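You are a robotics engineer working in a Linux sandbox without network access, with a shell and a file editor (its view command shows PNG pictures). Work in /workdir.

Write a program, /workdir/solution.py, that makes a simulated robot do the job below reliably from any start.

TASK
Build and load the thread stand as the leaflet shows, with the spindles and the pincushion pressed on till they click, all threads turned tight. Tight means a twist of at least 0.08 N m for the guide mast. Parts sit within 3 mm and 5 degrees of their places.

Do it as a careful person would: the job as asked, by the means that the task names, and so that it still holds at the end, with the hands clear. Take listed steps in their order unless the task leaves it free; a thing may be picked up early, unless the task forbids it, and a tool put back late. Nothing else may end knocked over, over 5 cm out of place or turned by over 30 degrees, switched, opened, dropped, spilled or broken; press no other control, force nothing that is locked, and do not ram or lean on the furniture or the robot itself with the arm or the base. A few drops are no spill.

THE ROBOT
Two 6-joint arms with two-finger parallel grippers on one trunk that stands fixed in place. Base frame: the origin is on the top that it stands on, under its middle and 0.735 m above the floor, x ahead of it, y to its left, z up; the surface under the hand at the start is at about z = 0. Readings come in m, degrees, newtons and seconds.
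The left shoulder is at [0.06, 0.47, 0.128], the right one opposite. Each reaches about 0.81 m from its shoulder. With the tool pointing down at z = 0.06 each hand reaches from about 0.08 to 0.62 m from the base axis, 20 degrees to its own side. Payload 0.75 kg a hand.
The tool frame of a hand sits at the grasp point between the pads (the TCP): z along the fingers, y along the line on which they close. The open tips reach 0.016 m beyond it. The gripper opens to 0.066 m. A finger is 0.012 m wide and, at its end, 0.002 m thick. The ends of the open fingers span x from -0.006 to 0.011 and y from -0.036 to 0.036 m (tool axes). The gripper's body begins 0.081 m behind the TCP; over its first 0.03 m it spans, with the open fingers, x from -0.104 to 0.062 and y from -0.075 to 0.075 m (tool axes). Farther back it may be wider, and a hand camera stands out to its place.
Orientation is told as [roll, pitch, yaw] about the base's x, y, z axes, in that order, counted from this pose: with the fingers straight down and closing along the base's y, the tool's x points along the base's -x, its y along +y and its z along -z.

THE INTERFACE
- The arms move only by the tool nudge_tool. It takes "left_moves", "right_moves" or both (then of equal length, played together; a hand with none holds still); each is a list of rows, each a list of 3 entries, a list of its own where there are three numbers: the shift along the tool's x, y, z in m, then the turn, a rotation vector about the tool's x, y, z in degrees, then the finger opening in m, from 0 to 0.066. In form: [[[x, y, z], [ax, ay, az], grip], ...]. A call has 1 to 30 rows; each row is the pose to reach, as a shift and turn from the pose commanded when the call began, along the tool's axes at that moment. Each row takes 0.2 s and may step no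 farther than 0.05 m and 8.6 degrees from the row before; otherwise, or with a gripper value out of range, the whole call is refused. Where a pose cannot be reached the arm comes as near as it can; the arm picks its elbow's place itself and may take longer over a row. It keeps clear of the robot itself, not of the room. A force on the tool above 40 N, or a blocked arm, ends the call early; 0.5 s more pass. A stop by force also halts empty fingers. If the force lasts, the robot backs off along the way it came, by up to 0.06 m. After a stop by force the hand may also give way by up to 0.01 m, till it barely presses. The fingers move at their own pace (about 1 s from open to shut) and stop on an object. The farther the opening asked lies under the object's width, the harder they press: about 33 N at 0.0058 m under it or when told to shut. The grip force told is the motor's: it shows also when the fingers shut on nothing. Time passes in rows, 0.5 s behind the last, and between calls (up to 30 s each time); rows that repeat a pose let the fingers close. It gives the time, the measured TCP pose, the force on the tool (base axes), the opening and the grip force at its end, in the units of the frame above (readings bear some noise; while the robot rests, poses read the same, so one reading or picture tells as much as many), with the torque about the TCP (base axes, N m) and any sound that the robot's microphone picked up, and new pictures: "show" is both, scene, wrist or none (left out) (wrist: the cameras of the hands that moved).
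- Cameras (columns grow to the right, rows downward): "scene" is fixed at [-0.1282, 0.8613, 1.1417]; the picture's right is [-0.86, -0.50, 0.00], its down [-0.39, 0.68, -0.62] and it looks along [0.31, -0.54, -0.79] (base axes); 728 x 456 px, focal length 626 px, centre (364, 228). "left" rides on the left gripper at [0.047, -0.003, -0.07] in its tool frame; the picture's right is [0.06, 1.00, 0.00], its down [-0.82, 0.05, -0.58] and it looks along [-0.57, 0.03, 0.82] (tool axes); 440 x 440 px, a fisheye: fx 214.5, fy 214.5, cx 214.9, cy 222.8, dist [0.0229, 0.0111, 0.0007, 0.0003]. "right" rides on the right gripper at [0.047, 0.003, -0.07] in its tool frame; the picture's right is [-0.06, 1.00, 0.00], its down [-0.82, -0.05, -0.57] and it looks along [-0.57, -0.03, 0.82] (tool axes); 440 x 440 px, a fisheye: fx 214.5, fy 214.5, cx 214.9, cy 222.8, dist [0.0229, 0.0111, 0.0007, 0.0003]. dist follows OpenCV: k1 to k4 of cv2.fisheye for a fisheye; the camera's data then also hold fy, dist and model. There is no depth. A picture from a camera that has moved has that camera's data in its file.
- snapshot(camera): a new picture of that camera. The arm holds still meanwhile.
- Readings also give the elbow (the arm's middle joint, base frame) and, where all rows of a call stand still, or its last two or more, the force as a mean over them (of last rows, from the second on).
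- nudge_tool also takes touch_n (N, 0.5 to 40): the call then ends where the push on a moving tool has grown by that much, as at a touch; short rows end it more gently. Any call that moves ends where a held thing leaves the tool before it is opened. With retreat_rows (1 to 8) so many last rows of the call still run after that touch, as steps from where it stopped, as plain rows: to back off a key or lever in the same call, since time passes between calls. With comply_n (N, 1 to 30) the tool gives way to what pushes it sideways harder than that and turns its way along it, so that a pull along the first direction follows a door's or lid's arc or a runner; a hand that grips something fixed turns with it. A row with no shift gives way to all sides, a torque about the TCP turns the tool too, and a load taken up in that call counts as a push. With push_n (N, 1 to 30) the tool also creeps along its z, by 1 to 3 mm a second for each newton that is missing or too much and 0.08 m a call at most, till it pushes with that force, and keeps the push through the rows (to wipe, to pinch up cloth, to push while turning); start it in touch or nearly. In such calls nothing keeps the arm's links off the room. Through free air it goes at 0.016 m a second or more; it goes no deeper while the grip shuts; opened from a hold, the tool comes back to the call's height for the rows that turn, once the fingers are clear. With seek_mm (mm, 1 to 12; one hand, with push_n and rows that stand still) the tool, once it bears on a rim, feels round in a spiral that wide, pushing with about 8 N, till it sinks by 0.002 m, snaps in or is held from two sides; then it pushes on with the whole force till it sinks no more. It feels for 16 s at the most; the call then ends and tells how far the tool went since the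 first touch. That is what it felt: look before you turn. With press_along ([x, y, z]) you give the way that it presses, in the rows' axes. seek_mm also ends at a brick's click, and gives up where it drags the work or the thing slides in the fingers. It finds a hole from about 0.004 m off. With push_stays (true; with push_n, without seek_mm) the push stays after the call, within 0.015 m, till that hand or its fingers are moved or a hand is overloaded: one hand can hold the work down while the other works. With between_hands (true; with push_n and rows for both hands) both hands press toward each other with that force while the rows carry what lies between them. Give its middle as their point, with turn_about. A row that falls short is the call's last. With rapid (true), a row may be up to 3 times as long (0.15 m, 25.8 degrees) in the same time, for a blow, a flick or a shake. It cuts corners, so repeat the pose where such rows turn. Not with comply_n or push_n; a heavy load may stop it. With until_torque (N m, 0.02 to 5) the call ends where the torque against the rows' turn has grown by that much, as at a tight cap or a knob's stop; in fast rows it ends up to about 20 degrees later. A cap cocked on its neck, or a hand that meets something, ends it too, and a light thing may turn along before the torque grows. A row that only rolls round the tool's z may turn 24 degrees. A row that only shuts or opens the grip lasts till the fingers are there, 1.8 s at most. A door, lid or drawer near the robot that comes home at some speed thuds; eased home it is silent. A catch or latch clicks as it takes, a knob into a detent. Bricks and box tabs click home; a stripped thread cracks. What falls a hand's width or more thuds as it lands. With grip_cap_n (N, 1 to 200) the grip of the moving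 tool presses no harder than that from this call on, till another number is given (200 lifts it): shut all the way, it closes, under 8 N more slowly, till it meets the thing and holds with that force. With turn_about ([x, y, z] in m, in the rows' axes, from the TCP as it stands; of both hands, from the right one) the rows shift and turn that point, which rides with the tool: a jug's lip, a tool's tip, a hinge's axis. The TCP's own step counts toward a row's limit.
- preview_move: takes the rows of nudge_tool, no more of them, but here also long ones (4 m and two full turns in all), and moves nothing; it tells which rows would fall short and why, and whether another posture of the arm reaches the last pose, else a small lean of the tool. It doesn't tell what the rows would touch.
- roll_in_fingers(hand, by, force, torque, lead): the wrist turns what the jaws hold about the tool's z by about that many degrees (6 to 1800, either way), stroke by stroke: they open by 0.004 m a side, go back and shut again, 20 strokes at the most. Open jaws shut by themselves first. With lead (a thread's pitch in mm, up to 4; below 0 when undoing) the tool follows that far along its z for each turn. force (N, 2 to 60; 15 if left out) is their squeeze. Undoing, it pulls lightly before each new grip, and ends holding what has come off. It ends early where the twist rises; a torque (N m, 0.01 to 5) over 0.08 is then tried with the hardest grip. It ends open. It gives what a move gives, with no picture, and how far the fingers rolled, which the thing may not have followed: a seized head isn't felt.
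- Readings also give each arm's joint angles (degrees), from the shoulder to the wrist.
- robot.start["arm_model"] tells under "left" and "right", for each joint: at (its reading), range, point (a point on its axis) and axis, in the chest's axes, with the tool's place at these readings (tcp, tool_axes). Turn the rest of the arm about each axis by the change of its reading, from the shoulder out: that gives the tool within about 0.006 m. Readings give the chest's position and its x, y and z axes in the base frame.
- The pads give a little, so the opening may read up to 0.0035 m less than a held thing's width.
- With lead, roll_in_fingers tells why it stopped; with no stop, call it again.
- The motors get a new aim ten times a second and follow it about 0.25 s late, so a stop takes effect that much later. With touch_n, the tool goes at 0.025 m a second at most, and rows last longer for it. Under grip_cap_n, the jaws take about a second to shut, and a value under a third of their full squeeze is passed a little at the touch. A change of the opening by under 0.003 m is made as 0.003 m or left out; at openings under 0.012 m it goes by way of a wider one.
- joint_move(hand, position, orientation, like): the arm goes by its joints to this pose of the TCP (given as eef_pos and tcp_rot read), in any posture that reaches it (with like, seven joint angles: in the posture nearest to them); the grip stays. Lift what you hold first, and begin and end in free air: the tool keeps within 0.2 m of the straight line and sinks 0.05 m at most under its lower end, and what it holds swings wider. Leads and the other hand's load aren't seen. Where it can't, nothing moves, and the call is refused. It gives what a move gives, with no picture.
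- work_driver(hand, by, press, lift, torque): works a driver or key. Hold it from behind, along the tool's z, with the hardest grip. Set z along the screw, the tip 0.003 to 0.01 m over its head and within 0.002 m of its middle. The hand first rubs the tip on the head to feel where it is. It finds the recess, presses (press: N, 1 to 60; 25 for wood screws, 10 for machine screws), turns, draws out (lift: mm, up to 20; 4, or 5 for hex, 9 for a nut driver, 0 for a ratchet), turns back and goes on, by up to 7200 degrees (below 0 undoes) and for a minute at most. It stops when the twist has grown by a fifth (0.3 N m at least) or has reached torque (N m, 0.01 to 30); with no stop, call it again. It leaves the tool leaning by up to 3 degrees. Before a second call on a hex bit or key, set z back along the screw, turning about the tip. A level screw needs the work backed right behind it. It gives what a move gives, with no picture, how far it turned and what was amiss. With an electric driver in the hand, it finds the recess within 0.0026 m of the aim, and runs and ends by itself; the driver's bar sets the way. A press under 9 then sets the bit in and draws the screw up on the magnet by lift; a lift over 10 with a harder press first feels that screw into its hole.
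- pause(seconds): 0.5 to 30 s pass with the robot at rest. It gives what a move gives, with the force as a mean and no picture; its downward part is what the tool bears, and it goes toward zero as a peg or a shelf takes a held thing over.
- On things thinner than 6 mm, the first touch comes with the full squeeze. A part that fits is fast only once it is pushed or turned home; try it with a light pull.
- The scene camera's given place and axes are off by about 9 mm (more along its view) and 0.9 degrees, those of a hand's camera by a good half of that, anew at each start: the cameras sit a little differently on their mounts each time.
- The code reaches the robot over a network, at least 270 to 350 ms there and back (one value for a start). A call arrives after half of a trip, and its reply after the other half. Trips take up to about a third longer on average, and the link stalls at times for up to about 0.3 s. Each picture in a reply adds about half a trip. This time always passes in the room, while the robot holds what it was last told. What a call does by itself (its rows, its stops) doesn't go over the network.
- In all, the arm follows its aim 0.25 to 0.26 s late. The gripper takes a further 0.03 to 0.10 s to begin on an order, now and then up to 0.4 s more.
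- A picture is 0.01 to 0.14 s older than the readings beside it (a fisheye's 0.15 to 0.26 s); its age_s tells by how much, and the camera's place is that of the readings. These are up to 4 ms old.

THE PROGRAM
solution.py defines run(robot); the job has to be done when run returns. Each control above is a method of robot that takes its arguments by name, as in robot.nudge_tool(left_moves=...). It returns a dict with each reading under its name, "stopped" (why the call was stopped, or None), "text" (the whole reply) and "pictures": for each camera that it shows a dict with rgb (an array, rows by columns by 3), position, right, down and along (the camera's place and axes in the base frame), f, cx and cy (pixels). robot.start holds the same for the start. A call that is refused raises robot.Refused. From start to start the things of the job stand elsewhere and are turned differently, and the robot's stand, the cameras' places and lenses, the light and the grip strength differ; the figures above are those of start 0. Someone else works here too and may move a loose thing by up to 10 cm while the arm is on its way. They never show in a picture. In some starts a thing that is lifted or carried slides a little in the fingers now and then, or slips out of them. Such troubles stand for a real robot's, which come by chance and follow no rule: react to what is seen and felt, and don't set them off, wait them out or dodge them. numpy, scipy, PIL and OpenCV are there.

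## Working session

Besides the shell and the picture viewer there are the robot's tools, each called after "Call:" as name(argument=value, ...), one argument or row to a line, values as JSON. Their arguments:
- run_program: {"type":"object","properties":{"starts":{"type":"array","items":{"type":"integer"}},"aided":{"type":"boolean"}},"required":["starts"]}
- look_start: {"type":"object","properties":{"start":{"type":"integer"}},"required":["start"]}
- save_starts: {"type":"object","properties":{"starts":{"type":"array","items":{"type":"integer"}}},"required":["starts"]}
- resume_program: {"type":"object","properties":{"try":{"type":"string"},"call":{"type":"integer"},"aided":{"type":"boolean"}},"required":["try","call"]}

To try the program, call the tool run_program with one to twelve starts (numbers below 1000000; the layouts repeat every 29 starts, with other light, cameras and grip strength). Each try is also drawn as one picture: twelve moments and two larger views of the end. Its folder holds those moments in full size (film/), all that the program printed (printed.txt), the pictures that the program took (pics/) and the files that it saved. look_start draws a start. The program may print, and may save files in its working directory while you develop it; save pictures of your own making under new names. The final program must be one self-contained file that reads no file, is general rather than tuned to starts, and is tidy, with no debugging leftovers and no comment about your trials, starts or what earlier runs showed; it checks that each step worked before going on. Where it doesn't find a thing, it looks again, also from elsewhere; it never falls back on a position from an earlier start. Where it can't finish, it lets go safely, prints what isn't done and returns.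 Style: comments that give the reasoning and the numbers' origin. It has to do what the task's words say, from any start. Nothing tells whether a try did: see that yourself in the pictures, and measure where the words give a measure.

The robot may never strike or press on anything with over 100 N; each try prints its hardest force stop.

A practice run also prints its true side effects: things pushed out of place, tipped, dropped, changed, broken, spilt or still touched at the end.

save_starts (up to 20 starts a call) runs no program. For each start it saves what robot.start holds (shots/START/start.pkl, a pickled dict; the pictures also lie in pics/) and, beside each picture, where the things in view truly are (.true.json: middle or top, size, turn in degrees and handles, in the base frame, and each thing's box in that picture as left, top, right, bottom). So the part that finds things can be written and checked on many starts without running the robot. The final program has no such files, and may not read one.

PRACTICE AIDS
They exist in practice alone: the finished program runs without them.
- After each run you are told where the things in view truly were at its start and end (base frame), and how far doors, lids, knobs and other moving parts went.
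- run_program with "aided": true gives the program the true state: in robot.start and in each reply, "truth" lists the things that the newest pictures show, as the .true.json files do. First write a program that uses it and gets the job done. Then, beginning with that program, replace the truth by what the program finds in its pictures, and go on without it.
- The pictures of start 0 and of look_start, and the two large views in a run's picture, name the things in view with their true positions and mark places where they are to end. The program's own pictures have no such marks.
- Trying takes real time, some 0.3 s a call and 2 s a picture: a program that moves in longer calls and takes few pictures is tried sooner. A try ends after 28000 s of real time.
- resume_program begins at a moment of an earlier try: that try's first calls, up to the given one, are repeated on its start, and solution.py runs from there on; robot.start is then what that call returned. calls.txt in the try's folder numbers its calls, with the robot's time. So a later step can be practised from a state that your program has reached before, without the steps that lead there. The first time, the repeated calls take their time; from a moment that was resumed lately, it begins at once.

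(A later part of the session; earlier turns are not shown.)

```bash
cd /workdir && cat src/p1_geometry.py src/p4_motion.py
```

```text
import contextlib
import copy
import itertools
from collections import namedtuple

import cv2
import numpy as np
from scipy.ndimage import gaussian_filter1d, maximum_filter1d
from scipy.spatial.transform import Rotation

cv2.setNumThreads(1)

# ----------------------------------------------------------------------------
# Rigid motions. A pose is a 4 x 4 matrix; lengths are in m, angles in radians.
# ----------------------------------------------------------------------------
MM = 1e-3
DEG = np.pi / 180
EX, EY, UP = np.eye(3)


class Trouble(Exception):
    """A step did not work; the text says what was seen or felt."""


def unit(v):
    return np.asarray(v, float) / (np.linalg.norm(v, axis=-1, keepdims=True) + 1e-12)


def norm(v):
    return float(np.linalg.norm(v))


def wrap(angle):
    return (angle + np.pi) % (2 * np.pi) - np.pi


def turn(vector):
    """The rotation matrix of a rotation vector."""
    return cv2.Rodrigues(np.array(vector, float).reshape(3, 1))[0]


def turn_vector(rotation):
    return Rotation.from_matrix(rotation).as_rotvec()


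def turn_onto(a, b):
    """The shortest rotation that takes direction a to direction b."""
    axis = np.cross(a, b)
    if norm(axis) < 1e-9:
        axis = 1e-12 * np.cross(a, EX if abs(a[0]) < 0.9 else EY)
    return turn(axis / norm(axis) * np.arctan2(norm(axis), np.dot(a, b)))


def angle_between(a, b):
    return float(np.arccos(np.clip(unit(a) @ unit(b), -1, 1)))


def pose(position=(0, 0, 0), rotation=np.eye(3)):
    matrix = np.eye(4)
    matrix[:3, :3], matrix[:3, 3] = rotation, position
    return matrix


def flat_pose(x, y, yaw, z=0.0):
    return pose((x, y, z), turn(yaw * UP))


def yaw_of(matrix):
    return float(np.arctan2(matrix[1, 0], matrix[0, 0]))


def inverse(matrix):
    return pose(-matrix[:3, :3].T @ matrix[:3, 3], matrix[:3, :3].T)


def apply(matrix, points):
    return np.asarray(points) @ matrix[:3, :3].T + matrix[:3, 3]


def shifted(matrix, shift):
    return pose(shift) @ matrix


def from_twist(twist):
    return pose(twist[:3], turn(twist[3:]))


def to_twist(matrix):
    return np.r_[matrix[:3, 3], turn_vector(matrix[:3, :3])]


def between(a, b, step=0.02, step_angle=6 * DEG):
    """Poses along the straight way from a (left out) to b."""
    twist = to_twist(inverse(a) @ b)
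    count = int(np.ceil(max(norm(twist[:3]) / step, norm(twist[3:]) / step_angle, 1e-6)))
    return [a @ from_twist(twist * (i + 1) / count) for i in range(count)]


TOOL_DOWN = np.diag([-1.0, 1.0, -1.0])  # the tool's axes at roll, pitch, yaw = 0


def tool_axes(yaw, lean=0.0):
    """Fingers down, the camera looking toward yaw; lean > 0 swings the tips that way."""
    return turn(yaw * UP) @ turn(-lean * EY) @ TOOL_DOWN


# ----------------------------------------------------------------------------
# The arm's kinematics; the link lengths are those of robot.start["arm_model"].
# ----------------------------------------------------------------------------
UPPER_ARM = np.array([0.06, 0.0, 0.30])  # shoulder to elbow, with the shoulder at 0
FOREARM = 0.30
HAND_LENGTH = 0.20  # wrist to TCP
SHOULDER = {"left": np.array([0.06, 0.47, 0.128]), "right": np.array([0.06, -0.47, 0.128])}
SIDE = {"left": 1, "right": -1}


def about_y(angle):
    c, s = np.cos(angle), np.sin(angle)
    return np.array([[c, 0, s], [0, 1, 0], [-s, 0, c]])


def about_z(angle):
    c, s = np.cos(angle), np.sin(angle)
    return np.array([[c, -s, 0], [s, c, 0], [0, 0, 1]])


def forward(hand, q, stretch=(0.0, 0.0)):
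    """The tool's pose at six joint angles; stretch lengthens the two long links."""
    sense = -SIDE[hand]
    axes = about_z(sense * q[0]) @ about_y(q[1])
    point = SHOULDER[hand] + axes @ (UPPER_ARM + stretch[0] * UP)
    axes = axes @ about_y(q[2])
    point = point + axes[:, 2] * (FOREARM + stretch[1])
    axes = axes @ about_z(sense * q[3]) @ about_y(q[4]) @ about_z(sense * q[5])
    return pose(point + HAND_LENGTH * axes[:, 2], axes)


def joints_for(hand, tool):
    """The elbow-up joint angles for a tool pose; a pose out of reach gives the stretched arm."""
    sense, upper = -SIDE[hand], norm(UPPER_ARM)
    bend = np.arctan2(UPPER_ARM[0], UPPER_ARM[2])
    wrist = tool[:3, 3] - HAND_LENGTH * tool[:3, 2] - SHOULDER[hand]
    span = np.clip(norm(wrist), 0.05, upper + FOREARM - 1e-6)
    swing = np.arctan2(wrist[1], wrist[0])
    elbow = np.arccos((span**2 - upper**2 - FOREARM**2) / (2 * upper * FOREARM)) + bend
    shoulder = (np.arctan2(np.hypot(*wrist[:2]), wrist[2]) - bend
                - np.arccos((span**2 + upper**2 - FOREARM**2) / (2 * upper * span)))
    rest = (about_z(swing) @ about_y(shoulder + elbow)).T @ tool[:3, :3]
    return np.array([sense * swing, shoulder, elbow, sense * np.arctan2(rest[1, 2], rest[0, 2]),
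                     np.arccos(np.clip(rest[2, 2], -1, 1)),
                     sense * np.arctan2(rest[2, 1], -rest[2, 0])])


# ----------------------------------------------------------------------------
# Moving the arms. All poses here are true poses; the calibration turns them
# into joint readings, and a model of the soft servos turns those into commands.
# ----------------------------------------------------------------------------
OPEN = 0.066
# Friction leaves a soft joint up to PLAY short of its aim in the way that it last moved.
PLAY = DEG * np.array([0.07, 0.75, 0.24, 0.05, 0.14, 0.03])
MAX_ROWS = 30
# A row may step 0.05 m and 8.6 degrees; taking up the play needs the rest.
ROW_SHIFT, ROW_TURN = 0.028, 4.8 * DEG


class Arm:
    def __init__(self, rig, hand):
        self.rig, self.hand = rig, hand
        self.slack = np.zeros(6)  # how much of the play each command has taken up
        self.aim = self.sent = None  # the joints last aimed at, and the pose sent for them
        self.grip = OPEN
        self.load = None

    @property
    def joints(self):
        return joints_for(self.hand, tool_reading(self.rig.reply, self.hand))

    @property
    def tool(self):
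        return self.rig.calibration.tool(self.hand, self.joints)

    @property
    def width(self):
        return self.rig.reply[self.hand + "_width"]

    @property
    def force(self):
        return np.array(self.rig.reply[self.hand + "_ft_force"])

    def command(self, joints, slack):
        """The pose to ask for, for the joints to come to rest so. The arm's weight pulls the
        shoulder down by about 2.2 degrees for each m of reach, and the elbow by 0.4."""
        reach = norm((apply(forward(self.hand, joints), -0.1 * UP) - SHOULDER[self.hand])[:2])
        return forward(self.hand, joints - DEG * np.array([0, 2.2 * reach, 0.4, 0, 0, 0]) + slack)

    def anchor(self):
        """Take it that nothing pushes on the arm: what is left of the last aim is then an
        error of the model, and the next rows make up for it."""
        self.aim = self.joints
        self.sent = self.command(self.aim, self.slack)

    def _row(self, origin):
        self.sent = self.command(self.aim, self.slack)
        twist = to_twist(inverse(origin) @ self.sent)
        return [list(twist[:3]), list(twist[3:] / DEG), self.grip]

    def rows(self, path, touching=False):
        """A row for each pose, with the friction's play taken up. In touch the rows go on
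        from the last aim, and the shoulder's play, worth some newtons of push, is left alone."""
        if not touching or self.sent is None:
            self.anchor()
        origin, rows = self.sent, []
        for tool in path:
            aim = self.rig.calibration.joints(self.hand, tool)
            change, self.aim = wrap(aim - self.aim), aim
            change[1] *= not touching
            # The play is taken up faster than the joint moves, but not at once.
            self.slack = np.clip(self.slack + 6 * change, -PLAY, PLAY)
            rows.append(self._row(origin))
        return rows

    def relax(self):
        """Aim at where the hand is, so that it pushes no more and stays put when it lets go."""
        origin = self.command(self.joints, self.slack) if self.sent is None else self.sent
        self.aim, self.slack = self.joints, np.zeros(6)
        shift, twist, grip = self._row(origin)
        self.nudge([[[part * x for x in shift], [part * x for x in twist], grip] for part in (0.5, 1)])

    def nudge(self, rows, **options):
        reply = self.rig.call("nudge_tool", **{self.hand + "_moves": rows}, **options)
        if reply["stopped"] or "push_n" in options:
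            self.sent = None
        return reply

    def follow(self, path, **options):
        return self.rig.follow({self.hand: path}, **options)

    def line(self, goal, step=0.02, **options):
        """Move straight to a pose, step m a row, and ease in over the last rows."""
        path = between(self.tool, goal, min(step, ROW_SHIFT), ROW_TURN)
        before = path[-2] if len(path) > 1 else self.tool
        return self.follow(path[:-1] + between(before, goal, step / 2.5, ROW_TURN / 2.5), **options)

    def miss(self, goal, point=(0, 0, 0)):
        """From where a point of the tool is to where it would be at the goal."""
        return apply(goal, point) - apply(self.tool, point)

    def hold_still(self, rows=1, **options):
        return self.nudge([[[0, 0, 0], [0, 0, 0], self.grip]] * rows, **options)

    def set_grip(self, opening, **options):
        self.grip = float(np.clip(opening, 0, OPEN))
        return self.hold_still(**options)


class Rig:
    """The robot, its calibration and its latest readings."""

    def __init__(self, robot):
        self.robot, self.reply = robot, dict(robot.start)
        self.calibration = Calibration(robot.start)
        self.arms = {hand: Arm(self, hand) for hand in SIDE}
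        self.white = {hand: np.ones(3) for hand in SIDE}  # what grey looks like to each camera
        self.sounds = []

    def call(self, name, **arguments):
        reply = getattr(self.robot, name)(**arguments)
        self.reply.update(reply)
        self.sounds += [str(reply["heard"])] if reply.get("heard") else []
        return reply

    def follow(self, paths, touching=False, **options):
        """Move one hand or both along poses; gives the reason if the robot stopped on the way."""
        for first in range(0, min(map(len, paths.values())), MAX_ROWS):
            moves = {hand + "_moves": self.arms[hand].rows(path[first:first + MAX_ROWS], touching)
                     for hand, path in paths.items()}
            stopped = self.call("nudge_tool", **moves, **options)["stopped"]
            if stopped:
                for hand in paths:
                    self.arms[hand].sent = None
                return stopped
        return None

    def look(self, hand):
        picture = self.robot.snapshot(camera=hand)["pictures"][hand]
        view = View(hand, picture, self.arms[hand].width, self.calibration.mount[hand])
        view.white = self.white[hand]
        self.calibration.locate(view)
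        return view
```

```bash
cd /workdir && cat src/p2_edges.py src/p2b_shapes.py src/p3_calibration.py
```

```text
# ----------------------------------------------------------------------------
# Pictures, and fitting the outlines of known shapes to their edges.
#
# An outline is an array with a row for each edge point, in the shape's frame:
# the point, the edge's direction, the outward direction, a weight for red, green
# and blue (the weighted colour rises outward), and 1 where it may also fall.
# ----------------------------------------------------------------------------
DARKER = (0.33, 0.33, 0.33, 0)
BRIGHTER = (-0.33, -0.33, -0.33, 0)
ANY_SHADE = (0.33, 0.33, 0.33, 1)
PROFILE_STEP = 0.5  # px between the samples across an edge
EDGE_FLOOR = 0.02  # relative change per px that grain and soft shadows stay under
# Straight edges fit best with the lens's centre this many px off the given one.
CENTRE_OFFSET = np.array([-0.2, -0.9])


class View:
    """A hand camera's picture, with the readings that belong to it."""

    def __init__(self, hand, picture, width, nominal_mount):
        self.hand, self.width, self.rgb = hand, width, picture["rgb"]
        self.focal = np.array([picture["f"], picture["fy"]])
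        self.centre = np.array([picture["cx"], picture["cy"]]) + CENTRE_OFFSET
        self.dist = np.array(picture["dist"])
        self.read = camera_of(picture) @ inverse(nominal_mount)
        self.joints = joints_for(hand, self.read)
        self.tool = self.camera = None  # true poses, set by the calibration
        self.jitter = np.eye(4)  # what the calibration's model leaves over in this picture
        self.free = np.ones(self.rgb.shape[:2], np.uint8)
        self.white = np.ones(3)

    def _radius_factor(self, angle):
        return 1 + angle**2 * np.polyval(self.dist[::-1], angle**2)

    def project(self, points):
        """Pixels of points in the camera's frame (OpenCV's fisheye model)."""
        points = np.asarray(points, float)
        aside = np.hypot(points[..., 0], points[..., 1]) + 1e-12
        angle = np.arctan2(aside, points[..., 2])
        scale = angle * self._radius_factor(angle) / aside
        return points[..., :2] * scale[..., None] * self.focal + self.centre

    def pixels(self, points):
        return self.project(apply(inverse(self.camera), points))

    def ray(self, pixel):
        flat = (np.asarray(pixel, float) - self.centre) / self.focal
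        angle = radius = norm(flat) + 1e-9
        for _ in range(8):
            angle = radius / self._radius_factor(angle)
        return self.camera[:3, :3] @ np.r_[flat / radius * np.sin(angle), np.cos(angle)]

    def at_height(self, pixel, z):
        ray = self.ray(pixel)
        return self.camera[:3, 3] + ray * (z - self.camera[2, 3]) / min(ray[2], -1e-3)

    def shows(self, pixels):
        """Which pixels lie in the picture and are not covered."""
        index = np.round(pixels).astype(int)
        limit = np.array(self.free.shape[::-1]) - 3
        inside = ((index >= 3) & (index < limit)).all(-1)
        index = np.clip(index, 0, limit)
        return inside & (self.free[index[..., 1], index[..., 0]] > 0)

    def colours(self, pixels):
        grid = np.atleast_2d(pixels).astype(np.float32)
        grid = grid if grid.ndim == 3 else grid[None]
        found = cv2.remap(self.rgb.astype(np.float32), grid[..., 0], grid[..., 1],
                          cv2.INTER_LINEAR, borderMode=cv2.BORDER_REPLICATE)
        return found.reshape(np.shape(pixels)[:-1] + (3,))

    def uncover(self):
        """Everything inside the fisheye's image circle (67 degrees) counts as seen."""
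        self.free[:] = 0
        cv2.circle(self.free, tuple(np.int32(self.centre)), int(1.17 * self.focal[0]), 1, -1)

    def cover_fingers(self):
        for side in (1, -1):
            corners = FINGER_SHADOW * [1, side, 1] + [0, side * self.width / 2, 0]
            rim = np.vstack([np.linspace(a, b, 10) for a, b in zip(corners, np.roll(corners, -1, 0))])
            cv2.fillPoly(self.free, [np.int32(np.round(self.pixels(apply(self.tool, rim))))], 0)

    def cover(self, points):
        """Leave out the part of the picture that the hull of these points takes up."""
        local = apply(inverse(self.camera), points)
        local = local[local[:, 2] > 0]
        if len(local) > 2:
            hull = cv2.convexHull(np.int32(np.round(self.project(local))))
            cv2.fillConvexPoly(self.free, hull, 0)
            cv2.polylines(self.free, [hull], True, 0, 3)


def camera_of(picture):
    u, _, v = np.linalg.svd(np.c_[picture["right"], picture["down"], picture["along"]])
    return pose(picture["position"], u @ v)


def line_edge(a, b, outward, look, count):
    a, b = np.array(a, float), np.array(b, float)
    points = a + (b - a) * ((np.arange(count) + 0.5) / count)[:, None]
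    return np.hstack([points, np.tile(np.r_[unit(b - a), outward, look], (count, 1))])


def ring_edge(centre, radius, look, count):
    angle = np.arange(count) * 2 * np.pi / count
    outward = np.c_[np.cos(angle), np.sin(angle), 0 * angle]
    return np.hstack([centre + radius * outward, np.cross(UP, outward), outward,
                      np.tile(look, (count, 1))])


def slab_edges(eye, half, bottom, top, side_look, top_look, spacing):
    """A slab's silhouette: the lower edge of a side that faces the eye, else the upper one."""
    edges = []
    for axis, sign in itertools.product((0, 1), (1, -1)):
        outward, along = sign * np.eye(3)[axis], half[1 - axis] * np.eye(3)[1 - axis]
        facing = sign * eye[axis] > half[axis]
        middle = half[axis] * outward + UP * (bottom if facing else top)
        edges.append(line_edge(middle - along, middle + along, outward, side_look if facing else top_look,
                               max(3, int(2 * half[1 - axis] / spacing))))
    return np.vstack(edges)


def edge_profiles(view, in_camera, outline, reach):
    """For the outline's visible points: how strongly the picture shows such an edge at each
    offset up to reach px, and how that offset changes with a twist of the shape."""
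    edges = outline(inverse(in_camera)[:3, 3])
    edges = edges[view.shows(view.project(apply(in_camera, edges[:, :3])))]
    if not len(edges):
        return np.zeros((0, int(2 * reach / PROFILE_STEP) + 1)), np.zeros((0, 6))
    points, tiny = edges[:, :3], 1e-5
    pixel = view.project(apply(in_camera, points))
    slope = np.stack([view.project(apply(in_camera, points + tiny * e)) - pixel
                      for e in np.eye(3)], -1) / tiny
    along = unit(np.einsum("nij,nj->ni", slope, edges[:, 3:6]))
    normal = along[:, ::-1] * [1, -1]
    normal *= np.sign(np.einsum("ni,nij,nj->n", normal, slope, edges[:, 6:9]))[:, None]
    by_shift = np.einsum("ni,nij->nj", normal, slope)
    margin = 4
    offsets = np.arange(-reach - margin, reach + margin + 0.01, PROFILE_STEP)
    grid = pixel[:, None] + offsets[:, None] * normal[:, None]
    samples = view.colours(np.vstack([grid + k * along[:, None] for k in (-1.2, 0, 1.2)]))
    samples = samples.reshape(3, len(points), -1, 3).mean(0)
    # Dividing by the local level makes an edge in shadow count as much as one in the light.
    change = (gaussian_filter1d(samples, 1.4, axis=1, order=1) / PROFILE_STEP
              / (gaussian_filter1d(samples, 8, axis=1) + 12))
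    strength = np.einsum("nsc,nc->ns", change, edges[:, 9:12])
    strength = np.where(edges[:, 12:13] > 0, abs(strength), strength) * view.shows(grid)
    cut = int(margin / PROFILE_STEP)
    return strength[:, cut:-cut], np.hstack([by_shift, np.cross(points, by_shift)])


def nearest_edges(strength, reach):
    """The offset and strength of each profile's best peak, nearer ones preferred."""
    offsets = np.arange(-reach, reach + 0.01, PROFILE_STEP)
    peak = (strength[:, 1:-1] > strength[:, :-2]) & (strength[:, 1:-1] >= strength[:, 2:])
    merit = peak * np.maximum(strength[:, 1:-1], 0) * np.exp(-(offsets[1:-1] / reach) ** 2)
    rows, best = np.arange(len(strength)), merit.argmax(1) + 1
    a, b, c = (strength[rows, best + k] for k in (-1, 0, 1))
    found = merit.max(1) > 0
    fine = np.where(found, (a - c) / np.minimum(2 * (a - 2 * b + c), -1e-9), 0)
    return offsets[best] + PROFILE_STEP * fine, b * found


Fit = namedtuple("Fit", "z weight found seen")


def fit_outlines(pairs, place, size, search=True):
    """Find the unknowns z (a priori standard normal) for which the outlines lie on the edges.

    pairs are (view, outline); place(z) gives each shape's pose in its view's camera frame.
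    Gives z, its inverse covariance, and for each pair how many points were found and seen.
    """
    def linearise(z):
        poses, tiny = place(z), 1e-3
        back = [inverse(p) for p in poses]
        steps = np.array([[b @ p for b, p in zip(back, place(z + tiny * e))] for e in np.eye(size)])
        twists = np.concatenate([steps[..., :3, 3], steps[..., [2, 0, 1], [1, 2, 0]]], -1)
        return twists.transpose(1, 2, 0) / tiny

    def measure(z, reach):
        parts = [edge_profiles(view, p, outline, reach) for (view, outline), p in zip(pairs, place(z))]
        owner = np.concatenate([np.full(len(s), i) for i, (s, _) in enumerate(parts)]).astype(int)
        return (np.vstack([s for s, _ in parts]),
                np.vstack([j @ t for (_, j), t in zip(parts, twists)]), owner)

    z = np.zeros(size)
    twists = linearise(z)
    for spread in (1.0, 0.3) if search else ():
        _, jacobian, _ = measure(z, 1)
        if len(jacobian) < 6:
            break
        doubt = spread * np.percentile(np.linalg.norm(jacobian, axis=1), 80)
        if doubt < 1.2:
            break
        reach = int(np.clip(2.5 * doubt, 4, 45))
        strength, jacobian, _ = measure(z, reach)
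        z = z + search_edges(strength, jacobian, reach, z, spread)
        twists = linearise(z) if spread == 1.0 else twists
    for reach in (4, 3, 2):
        strength, jacobian, owner = measure(z, reach)
        offset, height = nearest_edges(strength, reach)
        trust, step = np.clip(height / EDGE_FLOOR - 1, 0, 2) / 2, np.zeros(size)
        for scale in (0.6 * reach, 0.4 * reach, 0.8):
            # Neighbouring points err alike, so each counts as if it were 0.7 px uncertain.
            weight = trust / (1 + ((offset - jacobian @ step) / scale) ** 2) ** 2 / 0.7**2
            normal = jacobian.T @ (jacobian * weight[:, None]) + np.eye(size)
            step = np.linalg.solve(normal, jacobian.T @ (weight * offset) - z)
        z = z + step
    good = (trust > 0) & (abs(offset - jacobian @ step) < 1.0)
    return Fit(z, normal, np.bincount(owner, good, len(pairs)), np.bincount(owner, None, len(pairs)))


def search_edges(strength, jacobian, reach, z, spread):
    """The step of z that puts the most points on an edge, by ever narrower random trials."""
    rng = np.random.default_rng(0)
    _, gain, ways = np.linalg.svd(jacobian, full_matrices=False)
    ways = ways[: max(1, int((gain > 0.5 * np.sqrt(len(jacobian))).sum()))]
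    moves, rows = jacobian @ ways.T, np.arange(len(jacobian))
    merit = np.tanh(np.maximum(strength, 0) / (3 * EDGE_FLOOR))
    mean, factor = np.zeros(len(ways)), spread * np.eye(len(ways))
    for _ in range(7):
        blur = max(1.0, 0.3 * np.median(np.linalg.norm(moves @ factor, axis=1)) / PROFILE_STEP)
        soft = gaussian_filter1d(maximum_filter1d(merit, int(blur) | 1, axis=1), 0.6 * blur, axis=1)
        soft[:, [0, -1]] = 0
        trials = mean + rng.standard_normal((800, len(ways))) @ factor.T
        index = np.clip(((trials @ moves.T + reach) / PROFILE_STEP + 0.5).astype(int), 0, soft.shape[1] - 1)
        score = 60 * soft[rows, index].mean(1) - 0.5 * ((trials @ ways + z) ** 2).sum(1)
        best = trials[np.argsort(-score)[:30]]
        mean = best.mean(0)
        factor = np.linalg.cholesky(1.4 * np.atleast_2d(np.cov(best.T)) + 1e-8 * np.eye(len(ways)))
    return mean @ ways


class Round:
    """A turned shape: (radius, height) corners in mm from the foot up, and how its
    silhouette looks. rings are further circles in it: (radius, height, look)."""

    def __init__(self, profile, look, rings=(), spacing=2.5):
        corners = MM * np.array([(0, profile[0][1]), *profile, (0, profile[-1][1])], float)
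        self.radii, self.heights = corners.T
        self.look, self.spacing = look, spacing * MM
        rise = unit(np.diff(corners, axis=0))
        self.normals = np.c_[rise[:, 1], -rise[:, 0]]  # of each face: outward and upward parts
        # Each convex corner is a circle, of which a stretch can be part of the silhouette.
        circles = [(self._circle(*corners[i + 1], look), self.normals[i], self.normals[i + 1])
                   for i in range(len(rise) - 1)
                   if rise[i, 0] * rise[i + 1, 1] - rise[i, 1] * rise[i + 1, 0] > 1e-3]
        self.circles = np.vstack([points for points, _, _ in circles])
        self.faces = [np.vstack([c[0][:, 6:9] * c[k][0] + UP * c[k][1] for c in circles]) for k in (1, 2)]
        self.rings = np.vstack([np.zeros((0, 13))] + [self._circle(MM * r, MM * z, ring_look)
                                                      for r, z, ring_look in rings])

    def _circle(self, radius, height, look):
        return ring_edge(height * UP, radius, look, max(12, int(2 * np.pi * radius / self.spacing)))

    def radius_at(self, height):
        return np.interp(height, self.heights + 1e-9 * np.arange(len(self.heights)), self.radii, 0, 0)

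    def _hidden(self, points, eye, beyond):
        """Whether the shape lies before these points, or with beyond, anywhere on their rays."""
        steps = 3 * self.radii.max() * np.linspace(-1 if beyond else 0.02, 1, 41) ** 3
        probes = points[:, None] + steps[:, None] * unit(eye - points)[:, None]
        return (np.hypot(probes[..., 0], probes[..., 1]) < self.radius_at(probes[..., 2]) - 0.3 * MM).any(1)

    def outline(self, eye):
        rim = self.circles.copy()
        facing = [((eye - rim[:, :3]) * normals).sum(1) for normals in self.faces]
        rim[:, 6:9] = unit(self.faces[0] * abs(facing[1])[:, None] + self.faces[1] * abs(facing[0])[:, None])
        edges = [rim[facing[0] * facing[1] < 0]]
        bearing, distance = np.arctan2(eye[1], eye[0]), np.hypot(eye[0], eye[1]) + 1e-9
        for i, (outward, upward) in enumerate(self.normals):
            radii, heights = self.radii[i:i + 2], self.heights[i:i + 2]
            count = int(round(np.hypot(np.ptp(radii), np.ptp(heights)) / self.spacing))
            if outward < 0.05 or not count:
                continue
            cosine = (radii[0] - upward / outward * (eye[2] - heights[0])) / distance
            for side in (1, -1) if abs(cosine) < 1 else ():
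                radial = about_z(bearing + side * np.arccos(cosine))[:, 0]
                ends = radii[:, None] * radial + heights[:, None] * UP
                edges.append(line_edge(*ends, outward * radial + upward * UP, self.look, min(count, 24)))
        edges = np.vstack(edges)
        edges = edges[~self._hidden(edges[:, :3], eye, True)]
        return np.vstack([edges, self.rings[~self._hidden(self.rings[:, :3], eye, False)]])


# ----------------------------------------------------------------------------
# Calibration: one Kalman filter for both arms' errors, the cameras' mounts, the
# mat and the stand's base plate. Every picture that shows them improves it.
# ----------------------------------------------------------------------------
# The mat and the plate, measured in rectified pictures. The plate's x runs along it
# toward the pincushion's peg, its y from the bobbin pins toward the masts' studs.
MAT_HALF = np.array([0.429, 0.169])
MAT_TOP = 0.009
PLATE_HALF = np.array([0.130, 0.065])
PLATE_TOP = 0.014
HOLES = [np.array([x, 0.0, PLATE_TOP]) for x in (-0.068, 0.0, 0.068)]
HOLE_RADIUS = 0.004
PINS = [np.array([x, -0.0465, PLATE_TOP]) for x in (-0.068, 0.0, 0.068)]
STUDS = [np.array([x, 0.047, PLATE_TOP]) for x in (-0.110, 0.110)]
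PEG = np.array([0.110, -0.043, PLATE_TOP])
STUD_SHAPE = Round([(2.8, 0), (2.8, 8), (2, 9)], (-1.5, 0.6, 0.6, 0), spacing=2)
PEG_SHAPE = Round([(4, 0), (4, 9)], (-0.8, 0.2, 0.5, 0), spacing=2)

# A finger's edges as its camera sees them (tool frame, y from the pad's face), triangulated
# from pictures at several openings; and a loose rim round all that the finger covers.
FINGER_EDGES = [((8.27, 2.27, 15), (15.27, 18.0, -20), (0, 1, 1), 14),
                ((8, 0.12, 15.84), (0, 0.12, 15.84), (0, -1, 0), 5),
                ((-2.1, 0.25, 14), (-21.6, 5.58, -40), (0, -1, 0), 16)]
FINGER_SHADOW = MM * np.array([[9.5, -1, 17], [-3, -1, 17], [-37, 8.5, -80], [-37, 120, -80],
                               [30, 120, -50], [26, 40, -38], [17, 19, -19], [9.5, 3, 17]])


def finger_outline(width):
    edges = [line_edge((MM * np.array(a) + width / 2 * EY) * [1, side, 1],
                       (MM * np.array(b) + width / 2 * EY) * [1, side, 1],
                       np.array(outward) * [1, side, 1], DARKER, count)
             for a, b, outward, count in FINGER_EDGES for side in (1, -1)]
    return lambda eye: np.vstack(edges)


def mat_outline(eye):
    return slab_edges(eye, MAT_HALF, -MAT_TOP, 0, DARKER, DARKER, 0.015)


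def plate_outline(eye):
    # The plate is told by its blue-green tint, which the shadow beside it lacks.
    edges = [slab_edges(eye, PLATE_HALF, 0, PLATE_TOP, (1.6, -0.65, -0.65, 0), (2, -1, -1, 0), 0.006)]
    edges += [ring_edge(hole, HOLE_RADIUS, DARKER, 10) for hole in HOLES]
    for place, shape in ((STUDS[0], STUD_SHAPE), (STUDS[1], STUD_SHAPE), (PEG, PEG_SHAPE)):
        edges.append(shape.outline(eye - place) + np.r_[place, np.zeros(10)])
    return np.vstack(edges)


class Calibration:
    # For each arm: six joint offsets, the shoulder's place, two link lengths, the camera's
    # mount. The spreads follow the task's figures (2 to 6 degrees at the tool; a camera some
    # 5 mm and 0.5 degrees off, more along its view).
    ARM_SPREAD = np.r_[DEG * np.array([1.3, 0.8, 0.8, 2.5, 2.0, 2.5]), [1.2 * MM] * 5,
                       MM * np.array([4, 4, 9]), [0.35 * DEG] * 3]
    ARM = {"left": slice(0, 17), "right": slice(17, 34)}
    FLAT = {"mat": slice(34, 37), "plate": slice(37, 40)}  # x, y, yaw
    # What no model explains of one reading: the encoders' steps and the gears' play.
    JITTER = np.r_[[0.5 * MM] * 3, [0.12 * DEG] * 3]

    def __init__(self, start):
        self.state = np.zeros(40)
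        self.covariance = np.diag(np.r_[self.ARM_SPREAD, self.ARM_SPREAD, [1e-6] * 6] ** 2)
        self.mount = {hand: inverse(tool_reading(start, hand)) @ camera_of(start["pictures"][hand])
                      for hand in SIDE}

    def tool(self, hand, joints, state=None):
        """Where the tool truly is when the joints read so."""
        errors = (self.state if state is None else state)[self.ARM[hand]]
        return shifted(forward(hand, joints + errors[:6], errors[9:11]), errors[6:9])

    def joints(self, hand, tool):
        """What the joints read when the tool truly is there."""
        errors = self.state[self.ARM[hand]]
        aim = shifted(tool, -errors[6:9])
        joints = joints_for(hand, aim)
        stretch = forward(hand, joints, errors[9:11])[:3, 3] - forward(hand, joints)[:3, 3]
        return joints_for(hand, shifted(aim, -stretch)) - errors[:6]

    def camera_in_tool(self, hand, state=None):
        errors = (self.state if state is None else state)[self.ARM[hand]]
        return self.mount[hand] @ from_twist(errors[11:])

    def frame(self, name, state=None):
        return flat_pose(*(self.state if state is None else state)[self.FLAT[name]], MAT_TOP)

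    def locate(self, view):
        """Give a view the poses that the readings and the calibration so far tell."""
        view.tool = self.tool(view.hand, view.joints) @ view.jitter
        view.camera = view.tool @ self.camera_in_tool(view.hand)
        view.uncover()
        view.cover_fingers()

    def doubt(self, name, shift, angle, guess=None):
        """Admit that the mat or the plate may have moved so far, or start from a new guess."""
        part = self.FLAT[name]
        if guess is not None:
            self.state[part] = guess
            self.covariance[part, :] = self.covariance[:, part] = 0
        self.covariance[part, part] += np.diag([shift, shift, angle]) ** 2

    def _absorb(self, fit, factor):
        size = len(self.state)
        self.state = self.state + factor @ fit.z[:size]
        self.covariance = factor @ np.linalg.inv(fit.weight)[:size, :size] @ factor.T

    def learn_mount(self, views):
        """Place a camera on its hand by where it sees the fingers."""
        factor = np.linalg.cholesky(self.covariance)
        for view in views:
            view.uncover()
        fit = fit_outlines(
            [(view, finger_outline(view.width)) for view in views],
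            lambda z: [inverse(self.camera_in_tool(views[0].hand, self.state + factor @ z))] * len(views),
            len(self.state))
        good = fit.found.sum() > 0.75 * fit.seen.sum()
        if good:
            self._absorb(fit, factor)
        for view in views:
            self.locate(view)
        return good

    def learn(self, view, names):
        """Refine the filter and the view's pose by the mat, the plate or both in it, unless
        the picture lacks most of their edges. Gives how many edge points of each it found."""
        factor, size = np.linalg.cholesky(self.covariance), len(self.state)

        def place(z):
            state = self.state + factor @ z[:size]
            tool = self.tool(view.hand, view.joints, state) @ from_twist(self.JITTER * z[size:])
            world = inverse(tool @ self.camera_in_tool(view.hand, state))
            return [world @ self.frame(name, state) for name in names]

        outlines = {"mat": mat_outline, "plate": plate_outline}
        fit = fit_outlines([(view, outlines[name]) for name in names], place, size + 6)
        if DEBUG: DEBUG('learn', names, fit.found, fit.seen, '%.1f' % norm(fit.z))
        if fit.found.sum() < 20 or (fit.found < 0.5 * fit.seen - 6).any() or norm(fit.z) > 7:
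            return np.zeros(len(names))
        view.jitter = from_twist(self.JITTER * fit.z[size:])
        self._absorb(fit, factor)
        self.locate(view)
        return fit.found


def tool_reading(reply, hand):
    rotation = Rotation.from_euler("xyz", reply[hand + "_tcp_rot"], degrees=True).as_matrix()
    return pose(reply[hand + "_eef_pos"], rotation @ TOOL_DOWN)
```

```bash
cd /workdir && cat src/p5_parts.py src/p6_finding.py
```

```text
# ----------------------------------------------------------------------------
# The parts: their looks, their bulk and where to grip them. Sizes are in mm,
# measured in rectified pictures; a part's origin is the middle of its foot.
# ----------------------------------------------------------------------------
class Solid:
    """An upright cylinder (one half-width) or a box (two) between two heights, in mm."""

    def __init__(self, half, bottom, top, x=0, y=0):
        self.centre = MM * np.array([x, y, (bottom + top) / 2])
        self.half = MM * np.r_[half, (top - bottom) / 2]

    def distance(self, points):
        local = points - self.centre
        if len(self.half) == 2:
            local = np.stack([np.hypot(local[..., 0], local[..., 1]), local[..., 2]], -1)
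        beyond = abs(local) - self.half
        return np.sqrt((np.maximum(beyond, 0) ** 2).sum(-1)) + np.minimum(beyond.max(-1), 0)

    def points(self, spacing):
        """Points on the surface, at most this far apart."""
        ticks = [np.linspace(-h, h, int(np.ceil(2 * h / spacing)) + 1) for h in self.half]
        if len(self.half) == 2:
            count = max(8, int(2 * np.pi * self.half[0] / spacing))
            return np.vstack([ring_edge(self.centre + z * UP, self.half[0], DARKER, count)[:, :3]
                              for z in ticks[1]])
        grid = np.array(list(itertools.product(*ticks)))
        return self.centre + grid[(abs(grid) > self.half - 1e-9).any(1)]


# tone: (red - green) + i (blue - yellow) over the brightness, and how far its hue varies.
# look: the weights of red, green and blue whose sum rises from this colour to grey.
Colour = namedtuple("Colour", "tone spread look")
BLUE = Colour(-0.12 + 0.88j, 16 * DEG, (0.6, 0.3, -0.9, 0))
BEIGE = Colour(0.07 - 0.22j, 25 * DEG, (-0.9, 0, 0.9, 0))
PINK = Colour(0.9 - 0.03j, 14 * DEG, (-0.45, 0.8, -0.2, 0))
RED = Colour(1.12 - 0.5j, 11 * DEG, (-0.8, 0.2, 0.6, 0))
WOOD = Colour(0.22 - 0.40j, 25 * DEG, (-0.8, 0, 0.8, 0))
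THREADS = {"blue": BLUE, "beige": BEIGE, "pink": PINK}  # the leaflet's order, toward the peg


class Kind:
    """grip: the height at which the pads hold it; width: what the opening then reads;
    rests: the tilts in degrees, other than upright, at which it can lie; round: whether
    it is the same from all sides."""

    def __init__(self, name, outline, solids, colours=(), grip=0, width=0, rests=()):
        self.name, self.outline, self.solids, self.colours = name, outline, solids, colours
        self.grip, self.width, self.rests = MM * grip, MM * width, DEG * np.array(rests)
        self.points = np.vstack([solid.points(0.008) for solid in solids])
        self.middle = self.points[:, 2].max() / 2 * UP
        self.radius = np.hypot(*self.points[:, :2].T).max()
        self.round = all(len(solid.half) == 2 for solid in solids)
        # For colours to be looked up, a round part needs points on its end faces too.
        inner = [self.points * [part, part, 1] for part in ((1, 0.65) if self.round else (1,))]
        self.skin = np.vstack([points[abs(self.distance(points)) < MM] for points in inner])

    def distance(self, points):
        return np.min([solid.distance(points) for solid in self.solids], 0)


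def block(half, height, holes=()):
    """The outline of a wooden block with holes (x, radius) along its middle."""
    rings = [ring_edge(MM * np.array([x, 0, height]), MM * radius, (0.9, 0, -0.5, 0), 10) for x, radius in holes]
    return lambda eye: np.vstack([slab_edges(eye, MM * np.array(half), 0, MM * height,
                                             WOOD.look, WOOD.look, 0.005), *rings])


MAST = Kind("mast", Round([(7, 0), (7, 136), (3.8, 136), (3.8, 148), (3, 149)], ANY_SHADE, spacing=3).outline,
            [Solid(7, 0, 136), Solid(3.8, 136, 149)], (), 112, 12.5, [90])
SPINDLE = Kind("spindle", Round([(3.9, 0), (3.9, 89), (3, 90)], ANY_SHADE, spacing=3).outline,
               [Solid(3.9, 0, 90)], (), 68, 6.6, [90])
HOLDER = Kind("cone holder",
              Round([(17.8, 3), (17.8, 3.3), (11.8, 3.3), (9, 29.6)], BRIGHTER, [(4.4, 29.6, DARKER)]).outline,
              [Solid(18, 0, 3.3), Solid(11.5, 3.3, 16), Solid(10, 16, 30)], (), 18, 19.5, [107, 180])
CUSHION = Kind("pincushion",
               Round([(14.2, 0), (14.2, 10.5), (16, 14), (16.5, 18.5), (15.5, 23), (11, 27.5)], RED.look,
                     [(4, 0, DARKER), (14.2, 0, WOOD.look)]).outline,
               [Solid(14.2, 0, 11), Solid(16.5, 11, 25), Solid(11, 25, 28)], (WOOD, RED), 17, 32, [83, 180])
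CONES = [Kind(name + " cone",
              Round([(21.3, 6), (17.5, 65.5)], colour.look,
                    [(6.4, 73, DARKER), (10.2, 73, BRIGHTER), (24.9, 4, BRIGHTER)]).outline,
              [Solid(25, 0, 5), Solid(21.3, 5, 35), Solid(19.5, 35, 66), Solid(10, 66, 73)],
              (colour,), 48, 38, [97]) for name, colour in THREADS.items()]
BOBBINS = [Kind(name + " bobbin", Round([(12.6, 0), (12.6, 11)], colour.look, [(2.9, 11, DARKER)]).outline,
                [Solid(12.6, 0, 11)], (colour,), 8, 24.1, [90]) for name, colour in THREADS.items()]
BAR = Kind("guide bar", block((122, 10), 9, [(-110, 4.4), (110, 4.4)]), [Solid((122, 10), 0, 9)], (WOOD,), 6.5, 19)
RACK = Kind("rack", block((114, 29), 24), [Solid((114, 29), 0, 24)], (WOOD,))
RACK_SLOTS = [(MAST, -0.09), (SPINDLE, -0.045), (SPINDLE, 0.0), (SPINDLE, 0.045), (MAST, 0.09)]
RACK_FLOOR = 0.004  # the height at which the masts and spindles stand in the rack
PLATE = Kind("base", plate_outline,
             [Solid(PLATE_HALF / MM, 0, 14), Solid(4, 14, 23, *PEG[:2] / MM),
              *[Solid(3, 14, 23, *stud[:2] / MM) for stud in STUDS],
              *[Solid(2.5, 14, 30, *pin[:2] / MM) for pin in PINS]])
# The leaflet's easel, from the middle of its foot up its slope, and the robot's own post.
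EASEL = Kind("easel", None, [Solid((215, 15), -10, 305, 0, 15)])
POST = Kind("post", None, [Solid(65, 0, 600)])
# The hand in the tool's frame, from the task's figures and pictures of one hand by the other:
# the fingers' rail, the motor, the fisheye, the second camera, the wrist and, roughly, the fingers.
HAND = Kind("hand", None, [Solid((22, 76), -108, -72), Solid((32, 30), -200, -108, -3), Solid((20, 11), -93, -70, 42),
                           Solid((35, 23), -135, -82, -70), Solid((45, 45), -230, -135), Solid((25, 45), -72, 16)])


class Thing:
    def __init__(self, kind, where):
        self.kind, self.pose = kind, where
        self.carrier = self.seat = None  # the plate or the rack, and its pose on that
        self.in_hand = None  # while it is held, its pose in the tool's frame

    @property
    def middle(self):
        return apply(self.pose, self.kind.middle)

    @property
    def points(self):
        return apply(self.pose, self.kind.points)

    @property
    def tilt(self):
        return angle_between(self.pose[:3, 2], UP)

    def distance(self, points):
        return self.kind.distance(apply(inverse(self.pose), points))


# ----------------------------------------------------------------------------
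# Finding things. Where the pictures, laid out on a level plane, agree on a
# part's colour, its outline is tried in each way in which it can lie.
# ----------------------------------------------------------------------------
CELL = 0.0025
TABLE = np.stack(np.meshgrid(np.arange(0.05, 0.8, CELL), np.arange(-0.6, 0.65, CELL), indexing="ij"), -1)


def from_above(views, height, feature):
    """The mean of feature(view), a picture, over the views, as laid out on a level plane.
    A view counts the more, the nearer it is. Gives also the sum of the weights."""
    points = np.dstack([TABLE, np.full(TABLE.shape[:2], height)])
    total, weights = 0, 1e-3
    for view in views:
        pixels = view.pixels(points).astype(np.float32)
        weight = view.shows(pixels) * (0.3 / np.linalg.norm(points - view.camera[:3, 3], axis=-1)) ** 2
        total = total + weight * cv2.remap(np.float32(feature(view)), pixels, None, cv2.INTER_LINEAR)
        weights = weights + weight
    return total / weights, weights


def best_rectangle(image, half, rim, yaws):
    """x, y and yaw of the rectangle in which the image stands out most from a rim round it."""
    size = int((norm(half) + 2 * rim) / CELL)
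    grid = CELL * np.mgrid[-size:size + 1, -size:size + 1].transpose(1, 2, 0)
    found = []
    for yaw in yaws:
        beyond = (abs(grid @ about_z(yaw)[:2, :2]) - half).max(-1)
        inner, outer = (-rim < beyond) & (beyond < 0), (0 < beyond) & (beyond < rim)
        score = cv2.filter2D(image, -1, inner / inner.sum() - outer / outer.sum(),
                             borderType=cv2.BORDER_REPLICATE)
        found.append((score.max(), *TABLE.reshape(-1, 2)[score.argmax()], yaw))
    return np.array(max(found)[1:])


def logarithm(view):
    return np.log(cv2.GaussianBlur(np.float32(view.rgb), (0, 0), 0.7) + 6)


def darkness(view):
    level = logarithm(view).mean(2)
    return np.clip(np.percentile(level[view.free > 0], 90) - level, 0, 0.6)


def plate_tint(view):
    tint = logarithm(view) @ [-1, 0.5, 0.5]
    return np.clip(tint - np.median(tint[view.free > 0]), -0.05, 0.25)


def likeness(rgb, colour):
    """From 0 to 1 for each white-balanced pixel: how much it is of this colour."""
    red, green, blue = np.moveaxis(rgb, -1, 0)
    tone = (red - green + 1j * (blue - (red + green) / 2)) / ((red + green + blue) / 3 + 8) / colour.tone
    return np.clip(abs(tone) / 0.3 - 1, 0, 1) * np.exp(-0.5 * (np.angle(tone) / colour.spread) ** 2)


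def spots(view, size, operation):
    """How much darker (black hat) or brighter (top hat) than round about the narrow things are."""
    disc = cv2.getStructuringElement(cv2.MORPH_ELLIPSE, (size, size))
    return cv2.morphologyEx(logarithm(view).min(2), operation, disc)


def evidence(kind, view):
    if kind.colours:
        rgb = cv2.GaussianBlur(np.float32(view.rgb / view.white), (0, 0), 0.8)
        return np.max([likeness(rgb, colour) for colour in kind.colours], 0)
    # A white holder is bright on the mat; on the white table, its dark bore gives it away.
    bore = cv2.dilate(spots(view, 11, cv2.MORPH_BLACKHAT), np.ones((5, 5)))
    return np.clip(bore - 0.25, 0, 0.5) + np.clip(spots(view, 35, cv2.MORPH_TOPHAT) - 0.15, 0, 0.4)


def masked(view, things):
    """A copy of the view without what these things cover."""
    view = copy.copy(view)
    view.free = view.free.copy()
    for thing in things:
        view.cover(thing.points)
    return view


def views_of(point, views, things, count=4):
    """The nearest views that show a point, without what stands before it."""
    found = []
    for view in sorted(views, key=lambda view: norm(view.camera[:3, 3] - point)):
        eye = view.camera[:3, 3]
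        if len(found) < count and view.shows(view.pixels(point)):
            ray = np.linspace(point, eye, 40)[1:]
            found.append(masked(view, [thing for thing in things if thing.kind not in (PLATE, EASEL)
                                       and 0 < thing.distance(ray).argmin() and thing.distance(ray).min() < 0.15]))
    return found


def colour_match(kind, views, where):
    """How well the side of a part that faces the cameras shows its colours, from 0 to 1.
    Of two colours, the second begins 10.5 mm above the foot, as on the pincushion."""
    matches = []
    for view in views:
        toward = unit(apply(inverse(where), view.camera[:3, 3]) - kind.middle)
        probes = kind.skin[:, None] + np.linspace(0.003, 2 * kind.radius, 8)[:, None] * toward
        points = kind.skin[kind.distance(probes).min(1) > 0.001]
        pixels = view.pixels(apply(where, points - 0.15 * (points - kind.middle)))
        rgb = view.colours(pixels) / view.white
        matches.append(np.where(points[:, 2] < 0.0105, likeness(rgb, kind.colours[0]),
                                likeness(rgb, kind.colours[-1]))[view.shows(pixels)])
    return np.concatenate(matches).sum() / (sum(map(len, matches)) + 1)


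def fit_pose(kind, views, where, shift, rise, tilt, spin=0.0):
    """The part's pose near a guess that is so uncertain, and its merit from 0 to 1: the
    share of its edges that is found, lessened if its colour is missing."""
    if not views:
        return where, 0.0
    spread, middle = np.r_[shift, shift, rise, tilt, tilt, spin], apply(where, kind.middle)
    cameras = [inverse(view.camera) for view in views]

    def part_at(z):
        step = spread * z[:6]
        return pose(middle + step[:3], where[:3, :3] @ turn(step[3:])) @ pose(-kind.middle)

    def place(z):
        # Each picture may be off by about a pixel against the others.
        part, slips = part_at(z), 0.2 * DEG * z[6:].reshape(-1, 2)
        return [pose(rotation=turn([*slip, 0])) @ camera @ part for slip, camera in zip(slips, cameras)]

    fit = fit_outlines([(view, kind.outline) for view in views], place, 6 + 2 * len(views))
    # A few edge points, or a pose far from the guess, prove little.
    merit = fit.found.sum() / (fit.seen.sum() + 12) - 0.01 * max(0, fit.z[:6] @ fit.z[:6] - 8)
    if kind.colours:
        match = colour_match(kind, views, part_at(fit.z))
        if DEBUG: DEBUG(kind.name, 'tilt %.0f edges %.2f colour %.2f' % (angle_between(part_at(fit.z)[:3, 2], UP) / DEG, merit, match))
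        merit *= min(1.0, 0.3 + match)
    return part_at(fit.z), merit


def easel_pose(views, mat):
    """The easel stands 0.03 m behind the mat and leans back by 30 degrees. The dark panel
    of its leaflet lies 0.05 m up the slope and 0.1 m to the right of the middle."""
    slope = mat @ pose((0, MAT_HALF[1] + 0.029, -MAT_TOP), turn(-30 * DEG * EX))
    along = np.arange(-0.15, 0.35, 0.004)
    points = apply(slope, np.stack(np.broadcast_arrays(along[:, None], 0, np.linspace(0.03, 0.07, 5)), -1))
    total, count = 0, 0.3
    for view in views:
        pixels = view.pixels(points).astype(np.float32)
        total = total + view.shows(pixels) * cv2.remap(darkness(view), pixels, None, cv2.INTER_LINEAR)
        count = count + view.shows(pixels)
    panel = along[gaussian_filter1d((total / count).mean(1), 10).argmax()]
    return slope @ pose((panel - 0.1, 0, 0))


SURE = 0.45  # a merit that wrong places stay well under
DEBUG = None


class Scene:
    """What is known to be on the table, apart from what the hands hold."""

    def __init__(self, calibration):
        self.calibration = calibration
        self.plate = Thing(PLATE, None)
        self.things = [Thing(POST, np.eye(4))]

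    @property
    def mat(self):
        return self.calibration.frame("mat")

    def all(self, kind):
        return [thing for thing in self.things if thing.kind is kind]

    def loose(self, kind):
        return [thing for thing in self.all(kind) if thing.carrier is not self.plate]

    def without(self, *left_out):
        return [thing for thing in self.things if thing not in left_out]

    def forget(self, thing):
        self.things = [other for other in self.things if thing not in (other, other.carrier)]

    def update(self):
        """Move the plate to where the filter has it, and all things along with their carriers."""
        self.plate.pose = self.calibration.frame("plate")
        for thing in self.things:
            if thing.carrier is not None:
                thing.pose = thing.carrier.pose @ thing.seat

    def ground(self, points):
        """The height of the mat, or of the bare table, under points."""
        return MAT_TOP * (abs(apply(inverse(self.mat), points)[..., :2]) < MAT_HALF).all(-1)

    def levels(self):
        """What a part can lie on: each a frame in its top face and its half sizes."""
        blocks = [(thing.pose, thing.kind.solids[0].half) for thing in self.all(PLATE) + self.all(RACK)]
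        return [(self.mat, MAT_HALF)] + [(shifted(where, 2 * half[2] * UP), half[:2]) for where, half in blocks]

    def rested(self, kind, xy, rotation):
        """The pose of a part so turned, with its middle over xy, let down till it touches."""
        where = pose((*xy, 0), rotation) @ pose(-kind.middle)
        points = apply(where, kind.points)
        floor = np.max([top[2, 3] * (abs(apply(inverse(top), points)[:, :2]) < half).all(1)
                        for top, half in self.levels()], 0)
        return shifted(where, (floor - points[:, 2]).max() * UP)

    def lying(self, kind, xy, yaw=0.0):
        """The ways in which a part can lie at a place, the likeliest first: each a pose, how
        uncertain its tilt is, and a handicap for the freedom that this gives the fit."""
        flat = self.rested(kind, xy, about_z(yaw))
        yield flat, 0.5 * DEG, 0.0
        for (top, half), axis in itertools.product(self.levels(), (0, 1)):
            local = apply(inverse(top) @ flat, kind.points)
            sign = np.sign(local[:, axis].mean())
            beyond = sign * local[:, axis] - half[axis]
            if beyond.min() < 0.005 and beyond.mean() > -0.006 and abs(local[:, 1 - axis]).min() < half[1 - axis]:
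                # With its middle past an edge, it tips over that edge till its far side lands.
                for reach in beyond.max() + np.array([-0.003, 0.003]):
                    slope = np.arcsin(min(0.7, MAT_TOP / max(reach, MM)))
                    tipped = turn(slope * sign * np.cross(UP, top[:3, axis])) @ about_z(yaw)
                    yield self.rested(kind, xy, tipped), 0.2 * slope + DEG, 0.03
        for tilt in kind.rests:
            for heading in np.arange(0, 2 * np.pi, np.pi / 6) if tilt < 3 else [0]:
                yield self.rested(kind, xy, about_z(heading) @ about_y(tilt)), (9 if tilt < 3 else 2) * DEG, 0.06

    def identify(self, kind, views, xy, shift, yaw=0.0):
        """The best of the ways in which a part can lie near xy: (merit, pose)."""
        best, spin = (-1.0, None), 0 if kind.round else 2 * DEG
        for guess, tilt, handicap in self.lying(kind, xy, yaw):
            if best[0] < 0.85 - 2 * handicap:
                where, merit = fit_pose(kind, views, guess, shift, 0.0007 + 0.02 * tilt, tilt, spin)
                best = max(best, (merit - handicap, where), key=lambda entry: entry[0])
        return best

    def find(self, kind, views, count=1):
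        """The best few places, as (merit, pose), for parts of a kind that are not known yet."""
        height = 0.034 if kind is HOLDER else MAT_TOP + kind.middle[2]
        known = [thing for thing in self.things if thing.kind not in (PLATE, POST)]
        votes, weights = from_above([masked(view, known) for view in views], height,
                                    lambda view: evidence(kind, view))
        votes *= weights / (weights + 0.3)
        if not kind.round:
            *xy, yaw = best_rectangle(votes, kind.solids[0].half[:2], 0.02, DEG * np.arange(0, 180, 3))
            return [self.identify(kind, views_of(np.r_[xy, height], views, known), xy, 0.005, yaw)]
        votes = cv2.GaussianBlur(votes, (0, 0), 0.35 * kind.radius / CELL)
        for thing in self.things:
            votes[thing.distance(np.dstack([TABLE, np.full(votes.shape, 0.04)])) < 0.2 * kind.radius] = 0
        found = []
        while len(found) < count + 3 and sum(merit > SURE for merit, _ in found) < count and votes.max() > 0.1:
            xy = TABLE.reshape(-1, 2)[votes.argmax()]
            merit, where = self.identify(kind, views_of(np.r_[xy, height], views, known, 3), xy, 0.3 * kind.radius)
            if DEBUG: DEBUG('==', kind.name, xy / MM, votes.max(), merit)
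            votes[np.linalg.norm(TABLE - xy, axis=-1) < 1.7 * kind.radius] = 0
            if all(norm(apply(where, kind.middle) - apply(other, kind.middle)) > 0.02 for _, other in found):
                found.append((merit, where))
        return sorted(found, key=lambda entry: -entry[0])[:count]

    def find_plate(self, views):
        """Start the filter's plate afresh from its tint; the wooden peg tells its ends apart."""
        x, y, yaw = best_rectangle(from_above(views, MAT_TOP + PLATE_TOP, plate_tint)[0],
                                   PLATE_HALF, 0.02, DEG * np.arange(0, 180, 4))
        warmth = from_above(views, MAT_TOP + PLATE_TOP + 0.005, lambda view: evidence(CUSHION, view))[0]
        pegs = [apply(flat_pose(x, y, yaw + half_turn), PEG)[:2] for half_turn in (0, np.pi)]
        yaw += np.pi * np.argmax([warmth[np.linalg.norm(TABLE - peg, axis=-1) < 0.012].max(initial=0) for peg in pegs])
        self.calibration.doubt("plate", 0.006, 0.04, (x, y, wrap(yaw)))
```

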